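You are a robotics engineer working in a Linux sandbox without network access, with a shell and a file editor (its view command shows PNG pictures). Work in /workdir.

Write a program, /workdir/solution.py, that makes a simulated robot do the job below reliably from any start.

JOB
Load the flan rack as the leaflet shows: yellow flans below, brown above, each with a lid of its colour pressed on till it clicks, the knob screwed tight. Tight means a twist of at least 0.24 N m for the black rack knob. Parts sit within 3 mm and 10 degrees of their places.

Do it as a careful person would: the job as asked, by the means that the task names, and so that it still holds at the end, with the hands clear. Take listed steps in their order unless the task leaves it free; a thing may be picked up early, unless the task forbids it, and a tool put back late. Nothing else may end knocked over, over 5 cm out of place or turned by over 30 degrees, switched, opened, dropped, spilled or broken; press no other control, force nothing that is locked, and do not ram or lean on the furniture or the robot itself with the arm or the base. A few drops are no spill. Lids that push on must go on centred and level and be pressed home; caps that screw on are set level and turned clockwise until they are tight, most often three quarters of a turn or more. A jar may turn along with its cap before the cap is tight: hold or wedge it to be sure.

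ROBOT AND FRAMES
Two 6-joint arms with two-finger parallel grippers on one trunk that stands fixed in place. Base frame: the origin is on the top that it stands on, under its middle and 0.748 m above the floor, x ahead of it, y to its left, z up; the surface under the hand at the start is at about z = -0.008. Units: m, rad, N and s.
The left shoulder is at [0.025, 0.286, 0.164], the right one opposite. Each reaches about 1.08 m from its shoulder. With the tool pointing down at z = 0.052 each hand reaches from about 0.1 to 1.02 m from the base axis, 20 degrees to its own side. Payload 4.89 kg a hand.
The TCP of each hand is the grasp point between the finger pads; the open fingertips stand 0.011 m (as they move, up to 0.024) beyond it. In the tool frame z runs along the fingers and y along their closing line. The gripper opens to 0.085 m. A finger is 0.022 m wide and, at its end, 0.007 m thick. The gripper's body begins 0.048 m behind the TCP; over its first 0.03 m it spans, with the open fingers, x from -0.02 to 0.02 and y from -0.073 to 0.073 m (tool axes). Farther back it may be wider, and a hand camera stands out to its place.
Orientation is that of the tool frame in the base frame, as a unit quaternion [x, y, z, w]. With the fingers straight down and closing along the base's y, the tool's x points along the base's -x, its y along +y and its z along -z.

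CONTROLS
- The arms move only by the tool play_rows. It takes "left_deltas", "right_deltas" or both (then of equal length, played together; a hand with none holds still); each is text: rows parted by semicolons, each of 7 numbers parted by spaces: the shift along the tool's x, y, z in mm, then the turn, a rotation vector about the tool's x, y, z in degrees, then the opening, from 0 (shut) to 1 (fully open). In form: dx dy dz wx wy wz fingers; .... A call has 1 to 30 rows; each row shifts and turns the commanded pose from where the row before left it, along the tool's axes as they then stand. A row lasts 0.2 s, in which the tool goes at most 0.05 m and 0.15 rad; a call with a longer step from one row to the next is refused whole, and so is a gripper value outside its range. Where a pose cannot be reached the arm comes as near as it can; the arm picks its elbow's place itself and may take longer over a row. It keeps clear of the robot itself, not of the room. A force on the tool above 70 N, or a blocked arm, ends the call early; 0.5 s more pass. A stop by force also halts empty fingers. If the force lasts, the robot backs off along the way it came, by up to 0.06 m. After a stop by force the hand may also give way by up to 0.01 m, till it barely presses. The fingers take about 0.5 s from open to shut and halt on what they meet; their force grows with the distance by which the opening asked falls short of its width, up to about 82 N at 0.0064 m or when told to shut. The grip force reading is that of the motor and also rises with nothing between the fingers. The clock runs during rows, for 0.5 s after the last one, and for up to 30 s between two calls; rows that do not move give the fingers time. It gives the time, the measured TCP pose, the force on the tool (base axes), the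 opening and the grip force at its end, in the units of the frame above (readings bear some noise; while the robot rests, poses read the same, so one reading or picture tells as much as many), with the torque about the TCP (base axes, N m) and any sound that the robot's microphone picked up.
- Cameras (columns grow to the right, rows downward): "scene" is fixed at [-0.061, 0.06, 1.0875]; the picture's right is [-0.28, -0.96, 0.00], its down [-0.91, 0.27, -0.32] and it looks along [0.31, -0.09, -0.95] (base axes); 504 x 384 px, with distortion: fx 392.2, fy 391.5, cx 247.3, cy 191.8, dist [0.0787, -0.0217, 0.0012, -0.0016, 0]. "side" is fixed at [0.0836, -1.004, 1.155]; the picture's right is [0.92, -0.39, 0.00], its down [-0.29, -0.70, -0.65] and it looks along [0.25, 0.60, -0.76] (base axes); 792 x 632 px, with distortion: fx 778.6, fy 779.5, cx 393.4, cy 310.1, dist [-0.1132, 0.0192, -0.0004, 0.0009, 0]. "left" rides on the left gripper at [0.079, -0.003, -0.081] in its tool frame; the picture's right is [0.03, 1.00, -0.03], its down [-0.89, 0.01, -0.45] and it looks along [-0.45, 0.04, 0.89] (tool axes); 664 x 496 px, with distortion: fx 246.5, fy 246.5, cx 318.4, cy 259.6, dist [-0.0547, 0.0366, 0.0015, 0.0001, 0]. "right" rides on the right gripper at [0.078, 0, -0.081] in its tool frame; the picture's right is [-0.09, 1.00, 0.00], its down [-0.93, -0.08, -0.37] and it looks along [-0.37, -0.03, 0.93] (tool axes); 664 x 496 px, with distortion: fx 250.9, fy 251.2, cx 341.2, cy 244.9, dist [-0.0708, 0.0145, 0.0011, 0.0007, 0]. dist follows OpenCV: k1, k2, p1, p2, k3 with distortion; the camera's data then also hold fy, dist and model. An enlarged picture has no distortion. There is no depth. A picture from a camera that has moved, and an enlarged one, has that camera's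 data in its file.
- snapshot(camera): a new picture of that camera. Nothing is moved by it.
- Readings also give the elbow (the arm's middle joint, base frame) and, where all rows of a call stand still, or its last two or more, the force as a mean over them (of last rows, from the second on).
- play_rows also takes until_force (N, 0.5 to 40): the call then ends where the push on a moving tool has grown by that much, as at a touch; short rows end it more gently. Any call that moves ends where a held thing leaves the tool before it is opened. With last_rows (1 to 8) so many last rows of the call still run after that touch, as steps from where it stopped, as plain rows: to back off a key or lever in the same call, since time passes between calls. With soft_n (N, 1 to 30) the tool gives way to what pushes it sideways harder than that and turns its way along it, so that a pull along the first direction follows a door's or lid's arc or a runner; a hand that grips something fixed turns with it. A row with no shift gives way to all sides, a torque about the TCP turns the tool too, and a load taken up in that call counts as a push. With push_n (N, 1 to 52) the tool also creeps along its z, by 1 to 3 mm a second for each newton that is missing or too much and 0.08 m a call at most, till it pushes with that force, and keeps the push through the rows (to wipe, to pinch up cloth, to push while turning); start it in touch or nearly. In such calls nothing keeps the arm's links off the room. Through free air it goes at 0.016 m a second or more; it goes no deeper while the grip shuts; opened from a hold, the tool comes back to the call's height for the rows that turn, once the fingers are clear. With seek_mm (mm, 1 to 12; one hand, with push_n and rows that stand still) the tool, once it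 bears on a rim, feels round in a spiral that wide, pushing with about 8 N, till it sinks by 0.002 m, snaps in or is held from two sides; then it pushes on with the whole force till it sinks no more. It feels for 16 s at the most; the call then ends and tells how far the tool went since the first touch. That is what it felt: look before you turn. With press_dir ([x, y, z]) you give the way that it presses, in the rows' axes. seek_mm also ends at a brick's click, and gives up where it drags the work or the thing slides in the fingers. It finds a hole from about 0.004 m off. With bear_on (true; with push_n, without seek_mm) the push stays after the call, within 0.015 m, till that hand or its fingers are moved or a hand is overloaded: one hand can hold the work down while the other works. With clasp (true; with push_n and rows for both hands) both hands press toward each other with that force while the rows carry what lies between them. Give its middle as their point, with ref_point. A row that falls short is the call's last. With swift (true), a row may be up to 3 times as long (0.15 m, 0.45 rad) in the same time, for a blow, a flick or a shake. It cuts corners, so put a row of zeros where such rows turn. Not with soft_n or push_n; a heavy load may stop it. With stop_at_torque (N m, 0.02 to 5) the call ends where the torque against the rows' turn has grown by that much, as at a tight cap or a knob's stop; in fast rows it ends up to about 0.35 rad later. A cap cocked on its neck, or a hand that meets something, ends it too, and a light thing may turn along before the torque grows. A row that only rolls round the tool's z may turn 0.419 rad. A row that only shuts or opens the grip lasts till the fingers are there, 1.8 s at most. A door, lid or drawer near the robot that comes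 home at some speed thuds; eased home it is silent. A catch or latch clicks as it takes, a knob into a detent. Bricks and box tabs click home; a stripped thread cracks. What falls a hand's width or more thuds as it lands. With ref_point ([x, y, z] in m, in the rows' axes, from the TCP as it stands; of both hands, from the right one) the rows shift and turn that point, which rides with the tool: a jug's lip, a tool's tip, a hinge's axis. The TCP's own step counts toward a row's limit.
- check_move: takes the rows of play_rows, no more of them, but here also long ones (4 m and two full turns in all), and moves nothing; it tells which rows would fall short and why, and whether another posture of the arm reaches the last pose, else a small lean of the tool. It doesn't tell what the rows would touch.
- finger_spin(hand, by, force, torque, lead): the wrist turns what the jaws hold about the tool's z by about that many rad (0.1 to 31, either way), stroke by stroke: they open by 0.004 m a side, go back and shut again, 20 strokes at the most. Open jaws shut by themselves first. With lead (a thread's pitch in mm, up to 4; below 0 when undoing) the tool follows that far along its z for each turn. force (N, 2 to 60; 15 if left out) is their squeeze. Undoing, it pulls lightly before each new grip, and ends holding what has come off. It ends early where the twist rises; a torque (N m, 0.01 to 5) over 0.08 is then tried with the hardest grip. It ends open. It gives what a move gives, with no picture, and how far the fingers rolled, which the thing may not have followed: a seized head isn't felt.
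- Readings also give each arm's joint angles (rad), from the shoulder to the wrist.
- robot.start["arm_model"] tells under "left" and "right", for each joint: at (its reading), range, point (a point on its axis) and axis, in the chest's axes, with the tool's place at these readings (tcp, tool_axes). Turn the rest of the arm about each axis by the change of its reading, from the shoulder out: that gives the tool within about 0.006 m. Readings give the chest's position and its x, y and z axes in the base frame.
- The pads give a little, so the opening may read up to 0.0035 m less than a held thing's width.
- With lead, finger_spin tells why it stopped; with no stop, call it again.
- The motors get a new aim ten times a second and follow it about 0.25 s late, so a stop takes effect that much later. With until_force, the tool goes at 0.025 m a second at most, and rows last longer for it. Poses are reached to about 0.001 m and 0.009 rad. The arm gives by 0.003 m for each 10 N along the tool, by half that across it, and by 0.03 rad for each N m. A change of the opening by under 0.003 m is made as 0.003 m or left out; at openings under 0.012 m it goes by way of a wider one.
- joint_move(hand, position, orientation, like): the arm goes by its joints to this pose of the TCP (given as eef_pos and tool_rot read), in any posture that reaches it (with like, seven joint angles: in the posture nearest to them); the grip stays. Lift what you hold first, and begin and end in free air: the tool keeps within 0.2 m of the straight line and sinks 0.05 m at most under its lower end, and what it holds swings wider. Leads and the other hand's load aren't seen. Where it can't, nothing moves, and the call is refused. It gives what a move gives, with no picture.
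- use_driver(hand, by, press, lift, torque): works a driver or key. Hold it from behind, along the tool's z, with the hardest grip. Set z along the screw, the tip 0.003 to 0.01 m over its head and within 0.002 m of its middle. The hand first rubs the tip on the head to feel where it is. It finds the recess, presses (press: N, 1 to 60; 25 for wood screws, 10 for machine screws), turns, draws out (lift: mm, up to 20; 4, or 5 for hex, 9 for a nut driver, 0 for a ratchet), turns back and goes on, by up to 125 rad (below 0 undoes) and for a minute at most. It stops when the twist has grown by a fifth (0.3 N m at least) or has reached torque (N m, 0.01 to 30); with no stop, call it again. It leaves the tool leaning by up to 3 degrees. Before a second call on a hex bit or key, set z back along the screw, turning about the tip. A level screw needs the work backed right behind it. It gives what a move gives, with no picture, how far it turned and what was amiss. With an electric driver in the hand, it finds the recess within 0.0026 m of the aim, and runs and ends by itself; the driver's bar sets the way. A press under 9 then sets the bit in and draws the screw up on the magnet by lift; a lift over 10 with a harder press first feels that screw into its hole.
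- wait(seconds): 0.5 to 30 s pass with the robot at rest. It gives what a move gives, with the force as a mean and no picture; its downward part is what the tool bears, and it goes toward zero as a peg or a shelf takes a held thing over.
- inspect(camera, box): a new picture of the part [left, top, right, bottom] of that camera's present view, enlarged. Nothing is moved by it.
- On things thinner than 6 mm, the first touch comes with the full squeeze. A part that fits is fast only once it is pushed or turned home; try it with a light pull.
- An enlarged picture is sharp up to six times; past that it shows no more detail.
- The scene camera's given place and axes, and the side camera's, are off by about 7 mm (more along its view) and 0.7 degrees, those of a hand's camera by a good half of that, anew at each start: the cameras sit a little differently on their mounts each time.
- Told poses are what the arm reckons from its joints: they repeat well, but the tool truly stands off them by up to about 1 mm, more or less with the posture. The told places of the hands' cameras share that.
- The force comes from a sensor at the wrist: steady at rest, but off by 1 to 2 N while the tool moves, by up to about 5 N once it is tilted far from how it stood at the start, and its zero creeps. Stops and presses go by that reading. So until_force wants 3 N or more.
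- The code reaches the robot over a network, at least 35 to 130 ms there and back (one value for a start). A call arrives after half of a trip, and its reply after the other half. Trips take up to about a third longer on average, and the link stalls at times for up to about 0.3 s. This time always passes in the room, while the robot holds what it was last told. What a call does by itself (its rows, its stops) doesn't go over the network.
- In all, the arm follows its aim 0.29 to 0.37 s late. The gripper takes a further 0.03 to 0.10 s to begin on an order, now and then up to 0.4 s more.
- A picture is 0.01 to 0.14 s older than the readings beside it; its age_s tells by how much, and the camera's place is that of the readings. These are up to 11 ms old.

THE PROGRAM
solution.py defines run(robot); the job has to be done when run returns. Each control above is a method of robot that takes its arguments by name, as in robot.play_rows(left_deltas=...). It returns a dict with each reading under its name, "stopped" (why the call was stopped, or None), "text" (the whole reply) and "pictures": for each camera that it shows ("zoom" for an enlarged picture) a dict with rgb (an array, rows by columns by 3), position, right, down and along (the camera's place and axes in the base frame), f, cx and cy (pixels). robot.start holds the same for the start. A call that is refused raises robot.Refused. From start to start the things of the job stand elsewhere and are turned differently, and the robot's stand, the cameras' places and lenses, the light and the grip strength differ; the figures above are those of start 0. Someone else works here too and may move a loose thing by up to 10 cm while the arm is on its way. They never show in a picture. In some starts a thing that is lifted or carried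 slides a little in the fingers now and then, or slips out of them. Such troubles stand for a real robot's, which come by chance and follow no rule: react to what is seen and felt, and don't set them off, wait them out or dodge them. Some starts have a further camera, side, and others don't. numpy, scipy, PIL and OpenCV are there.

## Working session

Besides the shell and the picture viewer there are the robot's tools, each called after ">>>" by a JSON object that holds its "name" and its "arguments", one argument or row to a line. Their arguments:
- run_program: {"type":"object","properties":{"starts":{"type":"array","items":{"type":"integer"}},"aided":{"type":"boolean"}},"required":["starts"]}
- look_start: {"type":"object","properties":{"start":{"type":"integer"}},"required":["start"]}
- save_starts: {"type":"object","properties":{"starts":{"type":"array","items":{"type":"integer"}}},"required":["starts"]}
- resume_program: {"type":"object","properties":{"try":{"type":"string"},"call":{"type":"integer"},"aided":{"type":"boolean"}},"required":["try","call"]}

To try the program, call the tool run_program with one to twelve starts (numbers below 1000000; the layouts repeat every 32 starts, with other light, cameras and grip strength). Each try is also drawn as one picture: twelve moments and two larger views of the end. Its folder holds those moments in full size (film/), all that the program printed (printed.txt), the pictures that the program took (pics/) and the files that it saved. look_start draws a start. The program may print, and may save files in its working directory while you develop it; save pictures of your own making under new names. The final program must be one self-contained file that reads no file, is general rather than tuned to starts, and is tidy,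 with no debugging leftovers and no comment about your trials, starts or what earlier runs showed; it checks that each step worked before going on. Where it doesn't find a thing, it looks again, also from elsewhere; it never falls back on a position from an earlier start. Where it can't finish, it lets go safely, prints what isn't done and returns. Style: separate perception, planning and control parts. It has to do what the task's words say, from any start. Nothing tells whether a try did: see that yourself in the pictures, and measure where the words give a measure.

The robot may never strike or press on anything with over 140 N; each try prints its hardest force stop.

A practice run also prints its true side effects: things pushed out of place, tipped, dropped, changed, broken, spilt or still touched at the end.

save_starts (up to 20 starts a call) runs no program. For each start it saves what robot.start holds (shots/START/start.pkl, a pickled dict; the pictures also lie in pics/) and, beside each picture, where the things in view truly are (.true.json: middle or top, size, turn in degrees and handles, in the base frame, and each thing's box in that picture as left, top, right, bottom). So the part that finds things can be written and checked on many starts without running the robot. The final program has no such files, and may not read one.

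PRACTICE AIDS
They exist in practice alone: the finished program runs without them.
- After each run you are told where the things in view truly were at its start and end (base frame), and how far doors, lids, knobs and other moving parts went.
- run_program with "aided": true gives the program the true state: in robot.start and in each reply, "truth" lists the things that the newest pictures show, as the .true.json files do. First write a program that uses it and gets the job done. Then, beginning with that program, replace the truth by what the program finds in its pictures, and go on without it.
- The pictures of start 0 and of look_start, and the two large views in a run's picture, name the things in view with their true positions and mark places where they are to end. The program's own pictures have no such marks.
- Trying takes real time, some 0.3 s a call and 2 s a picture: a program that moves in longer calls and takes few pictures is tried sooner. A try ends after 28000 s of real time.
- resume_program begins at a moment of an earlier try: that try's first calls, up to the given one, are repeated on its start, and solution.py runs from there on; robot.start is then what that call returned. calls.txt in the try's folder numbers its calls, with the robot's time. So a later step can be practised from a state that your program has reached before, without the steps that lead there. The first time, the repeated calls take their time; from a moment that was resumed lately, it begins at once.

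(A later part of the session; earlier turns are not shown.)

View /workdir/dev/m.png

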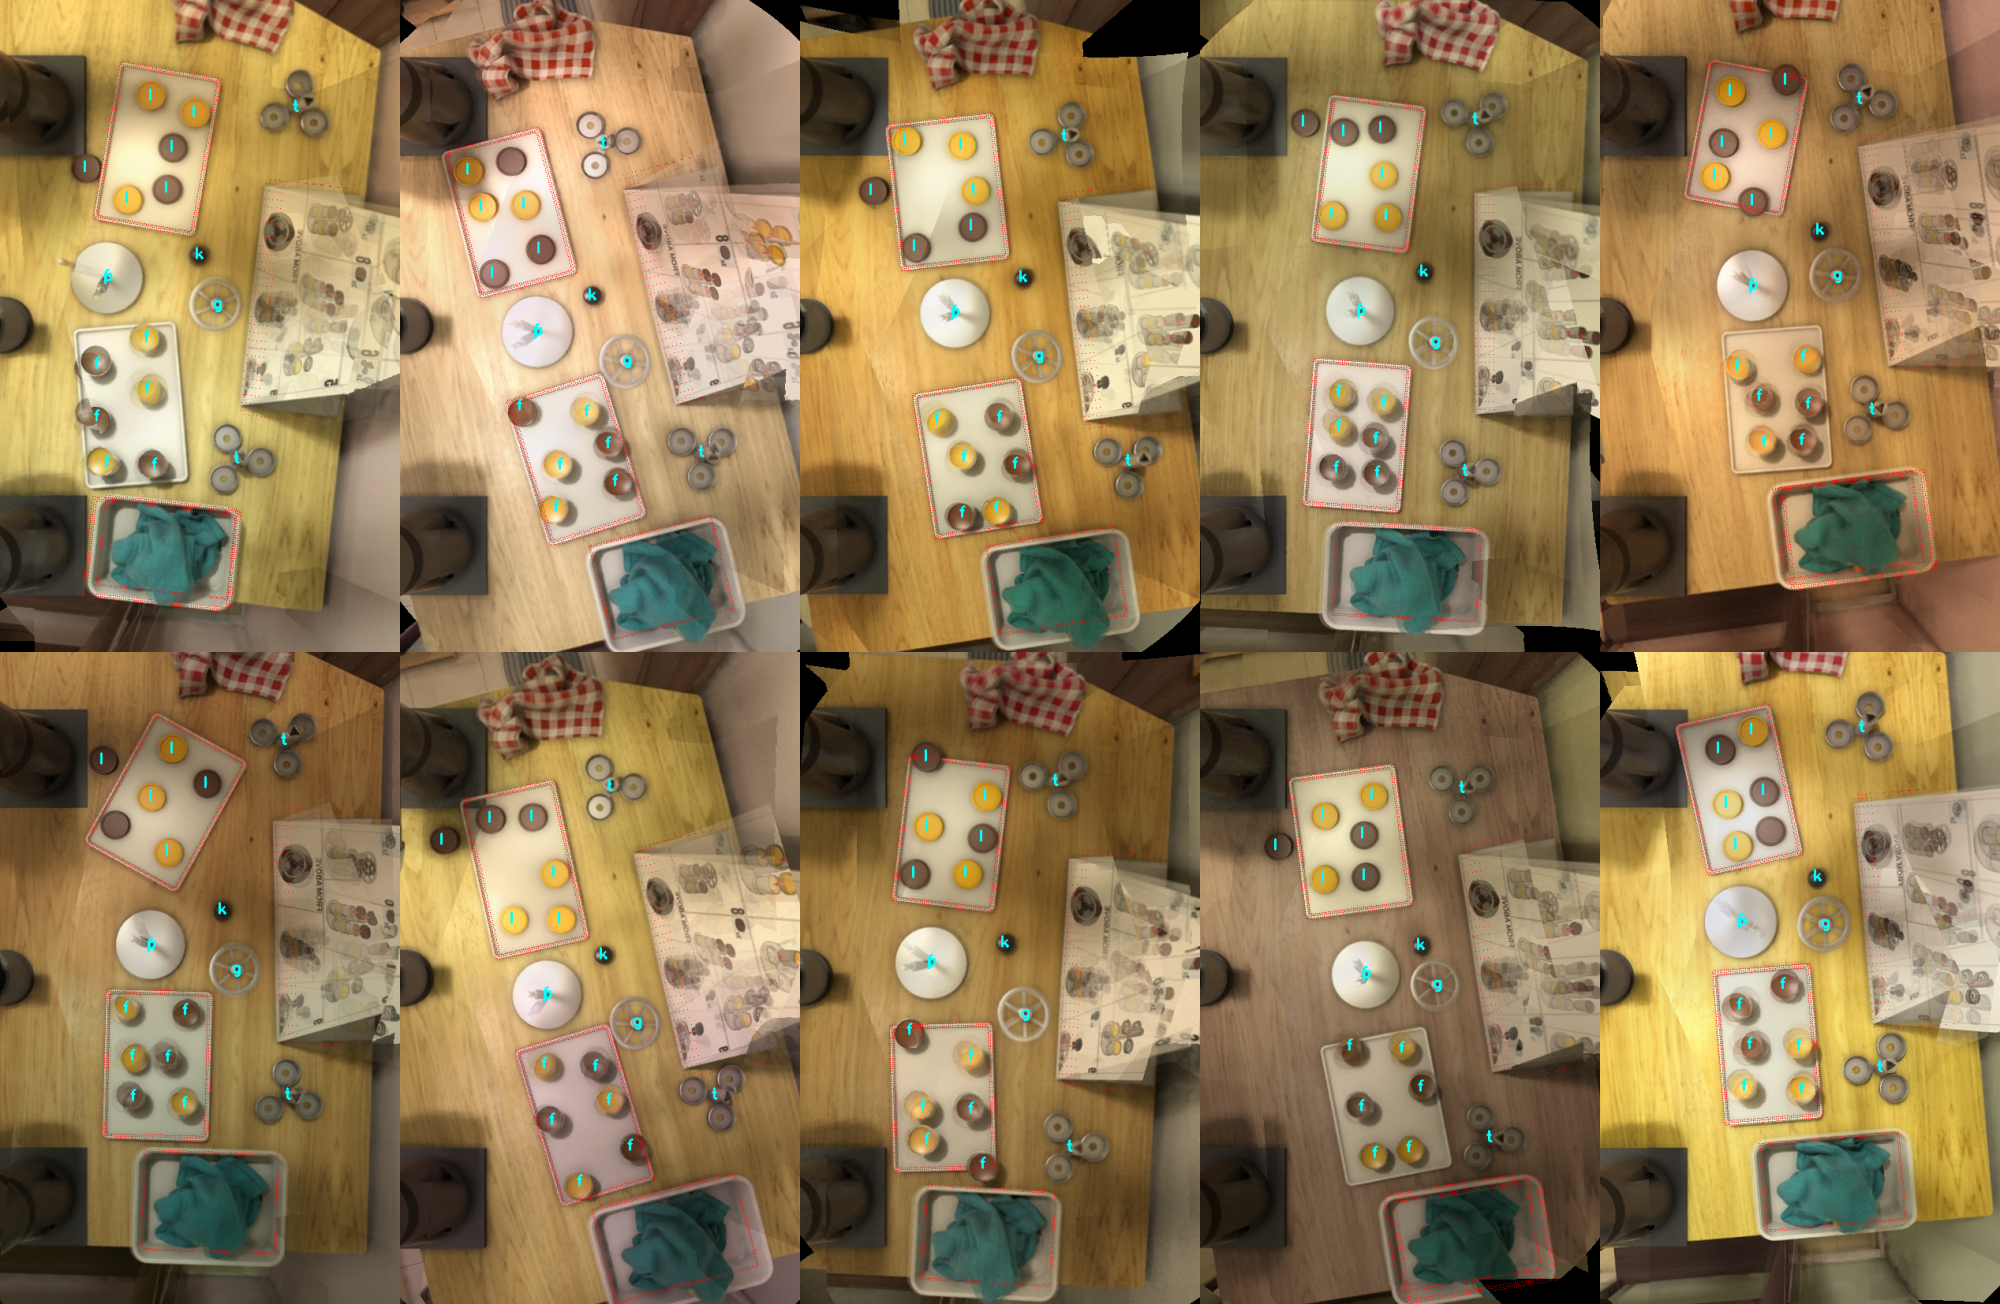

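```bash
cd /workdir && ls -la . src dev runs && cat src/a_geometry.py
```

```text
.:
total 72
drwxr-xr-x  8 agent agent  4096 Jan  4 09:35 .
drwxr-xr-x 22 root  root   4096 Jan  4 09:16 ..
drwxr-xr-x  2 agent agent  4096 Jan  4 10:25 dev
drwxr-xr-x  2 agent agent  4096 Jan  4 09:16 pics
drwxr-xr-x 21 agent agent  4096 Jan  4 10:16 runs
drwxr-xr-x 37 agent agent  4096 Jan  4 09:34 shots
-rw-r--r--  1 agent agent 36874 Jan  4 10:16 solution.py
drwxr-xr-x  2 agent agent  4096 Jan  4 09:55 src
drwxr-xr-x  3 agent agent  4096 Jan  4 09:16 start0

dev:
total 20268
drwxr-xr-x 2 agent agent    4096 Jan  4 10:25 .
drwxr-xr-x 8 agent agent    4096 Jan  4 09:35 ..
-rw-r--r-- 1 agent agent    3133 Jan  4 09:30 base0.py
-rw-r--r-- 1 agent agent     270 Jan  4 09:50 build.py
-rw-r--r-- 1 agent agent    4264 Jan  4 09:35 cal0.py
-rw-r--r-- 1 agent agent    3844 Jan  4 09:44 cal6.pkl
-rw-r--r-- 1 agent agent     293 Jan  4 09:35 corr8.pkl
-rw-r--r-- 1 agent agent    3096 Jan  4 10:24 lib.py
-rw-r--r-- 1 agent agent 4171148 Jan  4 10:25 m.png
-rw-r--r-- 1 agent agent 2116539 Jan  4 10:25 m0.png
-rw-r--r-- 1 agent agent 2054634 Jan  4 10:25 m1.png
-rw-r--r-- 1 agent agent 2110780 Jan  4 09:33 m2.png
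-rw-r--r-- 1 agent agent    3227 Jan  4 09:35 meas.py
-rw-r--r-- 1 agent agent    1841 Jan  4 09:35 meas2.py
-rw-r--r-- 1 agent agent    1786 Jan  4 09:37 meas3.py
-rw-r--r-- 1 agent agent     423 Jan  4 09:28 mont.py
-rw-r--r-- 1 agent agent    1068 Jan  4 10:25 o0.txt
-rw-r--r-- 1 agent agent    1003 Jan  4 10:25 o1.txt
-rw-r--r-- 1 agent agent 2537486 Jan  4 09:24 sc0.png
-rw-r--r-- 1 agent agent 2601493 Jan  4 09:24 sc1.png
-rw-r--r-- 1 agent agent 2518818 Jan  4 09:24 sc2.png
-rw-r--r-- 1 agent agent 2472546 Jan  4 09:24 sc3.png
-rw-r--r-- 1 agent agent     568 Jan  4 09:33 showlog.py
-rw-r--r-- 1 agent agent     256 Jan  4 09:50 sp.py
-rw-r--r-- 1 agent agent    1214 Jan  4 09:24 summ.py
-rw-r--r-- 1 agent agent    1653 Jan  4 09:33 summ2.py
-rw-r--r-- 1 agent agent     709 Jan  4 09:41 t1.py
-rw-r--r-- 1 agent agent    1011 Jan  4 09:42 t2.py
-rw-r--r-- 1 agent agent    1501 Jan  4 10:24 t3.py
-rw-r--r-- 1 agent agent    1349 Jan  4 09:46 t4.py
-rw-r--r-- 1 agent agent    1360 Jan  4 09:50 t5.py
-rw-r--r-- 1 agent agent     445 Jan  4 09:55 t6.py
-rw-r--r-- 1 agent agent     928 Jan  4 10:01 t7.py
-rw-r--r-- 1 agent agent    1286 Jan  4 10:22 t8.py
-rw-r--r-- 1 agent agent    2000 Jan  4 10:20 t9.py
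-rw-r--r-- 1 agent agent    3186 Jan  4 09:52 wrap.py
-rw-r--r-- 1 agent agent    5530 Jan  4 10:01 x0.py
-rw-r--r-- 1 agent agent    1804 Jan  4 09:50 x1.py
-rw-r--r-- 1 agent agent    1643 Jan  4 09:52 x2.py
-rw-r--r-- 1 agent agent    1333 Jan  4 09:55 x3.py
-rw-r--r-- 1 agent agent    1029 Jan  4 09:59 x4.py
-rw-r--r-- 1 agent agent    1962 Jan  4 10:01 x5.py
-rw-r--r-- 1 agent agent    2448 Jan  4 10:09 x6.py
-rw-r--r-- 1 agent agent     586 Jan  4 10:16 x7.py

runs:
total 84
drwxr-xr-x 21 agent agent 4096 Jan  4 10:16 .
drwxr-xr-x  8 agent agent 4096 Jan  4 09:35 ..
drwxr-xr-x  4 agent agent 4096 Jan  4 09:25 003_start8
drwxr-xr-x  4 agent agent 4096 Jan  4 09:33 004_start8
drwxr-xr-x  4 agent agent 4096 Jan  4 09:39 006_start0
drwxr-xr-x  4 agent agent 4096 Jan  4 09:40 006_start11
drwxr-xr-x  4 agent agent 4096 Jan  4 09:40 006_start15
drwxr-xr-x  4 agent agent 4096 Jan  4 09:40 006_start17
drwxr-xr-x  4 agent agent 4096 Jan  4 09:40 006_start19
drwxr-xr-x  4 agent agent 4096 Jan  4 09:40 006_start21
drwxr-xr-x  4 agent agent 4096 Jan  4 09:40 006_start24
drwxr-xr-x  4 agent agent 4096 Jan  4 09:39 006_start29
drwxr-xr-x  4 agent agent 4096 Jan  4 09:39 006_start3
drwxr-xr-x  4 agent agent 4096 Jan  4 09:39 006_start6
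drwxr-xr-x  4 agent agent 4096 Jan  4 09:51 007_start0
drwxr-xr-x  4 agent agent 4096 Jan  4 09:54 008_start0
drwxr-xr-x  4 agent agent 4096 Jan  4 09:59 009_start0
drwxr-xr-x  4 agent agent 4096 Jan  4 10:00 010_start0
drwxr-xr-x  4 agent agent 4096 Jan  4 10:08 011_start0
drwxr-xr-x  4 agent agent 4096 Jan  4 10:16 012_start0
drwxr-xr-x  4 agent agent 4096 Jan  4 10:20 013_start0

src:
total 52
drwxr-xr-x 2 agent agent  4096 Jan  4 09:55 .
drwxr-xr-x 8 agent agent  4096 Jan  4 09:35 ..
-rw-r--r-- 1 agent agent  9626 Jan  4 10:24 a_geometry.py
-rw-r--r-- 1 agent agent 20695 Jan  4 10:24 b_perception.py
-rw-r--r-- 1 agent agent  1728 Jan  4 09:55 c_planning.py
-rw-r--r-- 1 agent agent  3517 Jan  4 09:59 d_control.py
"""Loads the flan rack: two tiers of lidded flans, the spoked guard and the knob."""

from dataclasses import dataclass, field, replace
from functools import cached_property
from itertools import product

import cv2
import numpy as np
from scipy.ndimage import gaussian_filter1d
from scipy.optimize import least_squares
from scipy.spatial.transform import Rotation

MM = 1e-3
DEG = np.pi / 180
UP = np.array([0.0, 0.0, 1.0])
THIRDS = np.array([0, 120, 240]) * DEG


class Setback(Exception):
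    """A step did not work out."""


# ======================================================================================
# Geometry: poses, and the shapes of the hand and of the things
# ======================================================================================

def turn(vector):
    return Rotation.from_rotvec(vector).as_matrix()


def turn_vector(matrix):
    return Rotation.from_matrix(matrix).as_rotvec()


def heading(angle):
    return np.stack([np.cos(angle), np.sin(angle), np.zeros_like(angle)], -1)


def unit(vectors):
    return vectors / np.maximum(np.linalg.norm(vectors, axis=-1, keepdims=True), 1e-12)


def wrap(angle, period=2 * np.pi):
    return (angle + period / 2) % period - period / 2


class Pose:
    """A position p and a rotation matrix R."""

    def __init__(self, p=(0, 0, 0), R=None):
        self.p = np.array(p, float)
        self.R = np.eye(3) if R is None else np.array(R, float)

    @staticmethod
    def upright(p, yaw=0.0):
        return Pose(p, turn(UP * yaw))

    def __matmul__(self, other):
        return Pose(self.p + self.R @ other.p, self.R @ other.R)

    def inverse(self):
        return Pose(-self.p @ self.R, self.R.T)

    def outward(self, points):
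        return np.asarray(points) @ self.R.T + self.p

    def inward(self, points):
        return (np.asarray(points) - self.p) @ self.R

    def shifted(self, by):
        return Pose(self.p + by, self.R)

    def raised(self, by):
        return self.shifted(UP * by)

    def turned(self, vector, about):
        R = turn(vector)
        return Pose(about + R @ (self.p - about), R @ self.R)

    def toward(self, other, share):
        return Pose(self.p + (other.p - self.p) * share, self.R @ turn(turn_vector(self.R.T @ other.R) * share))

    def gap(self, other):
        """Distance and angle to another pose."""
        return np.linalg.norm(other.p - self.p), np.linalg.norm(turn_vector(self.R.T @ other.R))

    @property
    def yaw(self):
        return np.arctan2(self.R[1, 0] - self.R[0, 1], self.R[0, 0] + self.R[1, 1])

    @property
    def lean(self):
        return np.arccos(np.clip(self.R[2, 2], -1, 1))


def hand_rotation(yaw, tilt=0.0):
    """Fingers down, the camera facing along yaw; a tilt leans the wrist that way."""
    return turn(UP * yaw) @ np.diag([-1.0, 1.0, -1.0]) @ turn([0, tilt, 0])


FULL_OPENING = 85 * MM
PAD_HALF_WIDTH = 11 * MM


def tip_reach(opening):
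    """How far the fingertips stand beyond the TCP."""
    return np.sqrt((57.15 * MM) ** 2 - (opening / 2 - 5 * MM) ** 2) - 32.4 * MM


def hand_boxes(opening, closing_to=None):
    """Low and high corners of boxes round the hand, in the tool frame: fingers, body, camera."""
    y, tip = opening / 2 / MM, tip_reach(opening) / MM
    closed = opening if closing_to is None else closing_to
    finger = [((-11, closed / 2 / MM, tip - 38), (11, y + 7, tip_reach(closed) / MM)),
              ((-11, y, tip - 46), (11, y + 14, tip - 6)),
              ((-20, y + 1, -85), (20, min(y + 36, 73), tip - 39))]
    mirrored = [((a[0], -b[1], a[2]), (b[0], -a[1], b[2])) for a, b in finger]
    body = [((-20, -73, -102), (20, 73, -48)), ((-38, -38, -160), (38, 38, -102)),
            ((-56, -19, -124), (-31, 19, -84)),
            ((38, -8, -130), (70, 8, -106)), ((60, -20, -118), (98, 20, -80))]
    return np.array(finger + mirrored + body) * MM


ALL_ROUND, NEAR_SIDE, FAR_SIDE = 0, 1, -1


def circle(radius, z, side=ALL_ROUND, at=(0, 0, 0), spacing=2.0):
    """Edge samples in mm: rows of point, tangent and the way the edge must face to be seen."""
    angle = np.linspace(0, 2 * np.pi, max(16, int(2 * np.pi * radius / spacing)), endpoint=False)
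    out = heading(angle)
    return np.hstack([at + out * radius + UP * z, np.cross(UP, out), out * side])


def line(start, end, facing=(0, 0, 0), spacing=2.0):
    start, end = np.array(start, float), np.array(end, float)
    count = max(2, int(np.linalg.norm(end - start) / spacing))
    points = start + (np.arange(count)[:, None] + 0.5) / count * (end - start)
    return np.hstack([points, np.tile([*unit(end - start), *facing], (count, 1))])


def rectangle(length, width, z, corner):
    a, b = length / 2, width / 2
    return [edge for k in (-1, 1) for edge in (line((corner - a, k * b, z), (a - corner, k * b, z), spacing=4),
                                               line((k * a, corner - b, z), (k * a, b - corner, z), spacing=4))]


class Shape:
    """Visible edges and solid upright cylinders (x, y, radius, bottom, top), given in mm."""

    def __init__(self, edges, solids=(), period=0.0):
        rows = np.vstack(edges)
        self.points, self.tangents, self.facing = rows[:, :3] * MM, rows[:, 3:6], rows[:, 6:]
        self.solids = np.array(solids, float).reshape(-1, 5) * MM
        self.period = period


CUP_CIRCLE = 44.0
FOOT_TOP, POST_SHOULDER, POST_TOP = 10.6, 113.0, 148.0
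CUP_FLOOR, CUP_RIM, TIER_HEIGHT = 3.5, 12.4, 53.8
FLAN_HEIGHT, LID_HEIGHT, LID_OVERLAP = 41.3, 11.5, 6.4
GUARD_HEIGHT, KNOB_HEIGHT = 17.3, 28.5
CUPS = heading(THIRDS) * CUP_CIRCLE


def post_edges():
    """The three-sided post, a flat toward each cup, and the end of its stud."""
    edges = [circle(2.9, POST_TOP - 0.3)]
    for out in heading(THIRDS):
        a, b = (out * 4.65 + np.cross(UP, out) * k * 6.8 for k in (-1, 1))
        edges.append(line(a + UP * POST_SHOULDER, b + UP * POST_SHOULDER, out + UP * 0.3, 0.7))
        edges += [line(c + UP * (FOOT_TOP + 4), c + UP * POST_SHOULDER, out, 4.0) for c in (a, b)]
    return edges


def spoke_edges():
    return [line(out * 15 + side + UP * 3, out * 39 + side + UP * 3)
            for out in heading(np.arange(6) * 60 * DEG) for side in (np.cross(UP, out) * k * 2.5 for k in (-1, 1))]


SHAPES = {
    "foot": Shape([circle(66.2, FOOT_TOP), circle(67.3, 4.2, NEAR_SIDE)], [(0, 0, 67, 4.6, FOOT_TOP)]),
    "post": Shape(post_edges(), [(0, 0, 7, FOOT_TOP, POST_SHOULDER), (0, 0, 3.8, POST_SHOULDER, POST_TOP)],
                  120 * DEG),
    "tier": Shape([circle(11.9, TIER_HEIGHT - 0.7, spacing=1.0)]
                  + [edge for at in CUPS for edge in (
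                      circle(7.5, CUP_FLOOR, at=at, spacing=1.0), circle(21.6, CUP_FLOOR, FAR_SIDE, at),
                      circle(25.3, CUP_RIM, at=at), circle(26.2, CUP_RIM - 0.9, at=at))],
                  [(0, 0, 12, 0, TIER_HEIGHT)] + [(x, y, 26.2, 0, CUP_RIM) for x, y, _ in CUPS], 120 * DEG),
    "flan": Shape([circle(24.0, FLAN_HEIGHT, spacing=1.0), circle(20.5, 0.5, NEAR_SIDE, spacing=3.0)],
                  [(0, 0, 21, 0, 16), (0, 0, 23, 16, 32), (0, 0, 25, 32, FLAN_HEIGHT)]),
    "lid": Shape([circle(27.0, LID_HEIGHT - 1, FAR_SIDE, spacing=1.0), circle(27.15, 0.5, NEAR_SIDE, spacing=1.0),
                  circle(22.9, LID_HEIGHT), circle(22.1, LID_HEIGHT - 1.5, FAR_SIDE)],
                 [(0, 0, 27.7, 0, LID_HEIGHT)]),
    "guard": Shape([circle(49.6, 2.8), circle(40.4, 2.8), circle(12.0, GUARD_HEIGHT, spacing=1.0),
                    circle(4.35, GUARD_HEIGHT, spacing=0.5)] + spoke_edges(),
                   [(0, 0, 12, 0, GUARD_HEIGHT), (0, 0, 50, 0, 3)], 60 * DEG),
    "knob": Shape([circle(16.45, KNOB_HEIGHT - 1.4, FAR_SIDE, spacing=1.0), circle(16.5, 17, NEAR_SIDE, spacing=1.0),
                   circle(11.0, 0.2, NEAR_SIDE)],
                  [(0, 0, 11, 0, 17), (0, 0, 16.9, 17, KNOB_HEIGHT)]),
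    "tray": Shape(rectangle(290, 192, 12.5, 15), period=np.pi),
    "basket": Shape(rectangle(262, 177, 52, 30), period=np.pi),
    "leaflet": Shape([line((0, -210, 0), (0, 210, 0), spacing=4)], period=np.pi),
}


@dataclass(eq=False)
class Thing:
    """A thing in the room; its pose is that of the middle of its underside."""
    kind: str
    pose: Pose
    scale: float = 1.0
    colour: str = ""
    score: float = 0.0

    @property
    def shape(self):
        return SHAPES[self.kind]

    @property
    def solids(self):
        return self.shape.solids * self.scale

    @property
    def height(self):
        return self.solids[:, 4].max()

    @property
    def radius(self):
        return (np.hypot(*self.solids[:, :2].T) + self.solids[:, 2]).max()

    @property
    def top(self):
        return self.pose.outward(UP * self.height)

    def at(self, pose):
        return replace(self, pose=pose)

    def surface(self):
        """Points on the tops and sides of its solids."""
        rings = [circle(r, z, at=(x, y, 0), spacing=4)[:, :3] for x, y, radius, bottom, top in self.solids / MM
                 for r, z in [*product([radius], np.arange(top, bottom, -8)), *product(np.arange(2, radius, 10), [top])]]
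        return self.pose.outward(np.vstack(rings) * MM)

    def distances(self, points):
        """From each point to the nearest of its solids."""
        local = self.pose.inward(points)[:, None]
        x, y, radius, bottom, top = self.solids.T
        across = np.hypot(local[..., 0] - x, local[..., 1] - y) - radius
        along = np.maximum(bottom - local[..., 2], local[..., 2] - top)
        return np.hypot(np.maximum(across, 0), np.maximum(along, 0)).min(1)

    def __str__(self):
        return f"{self.colour} {self.kind}".strip()
```

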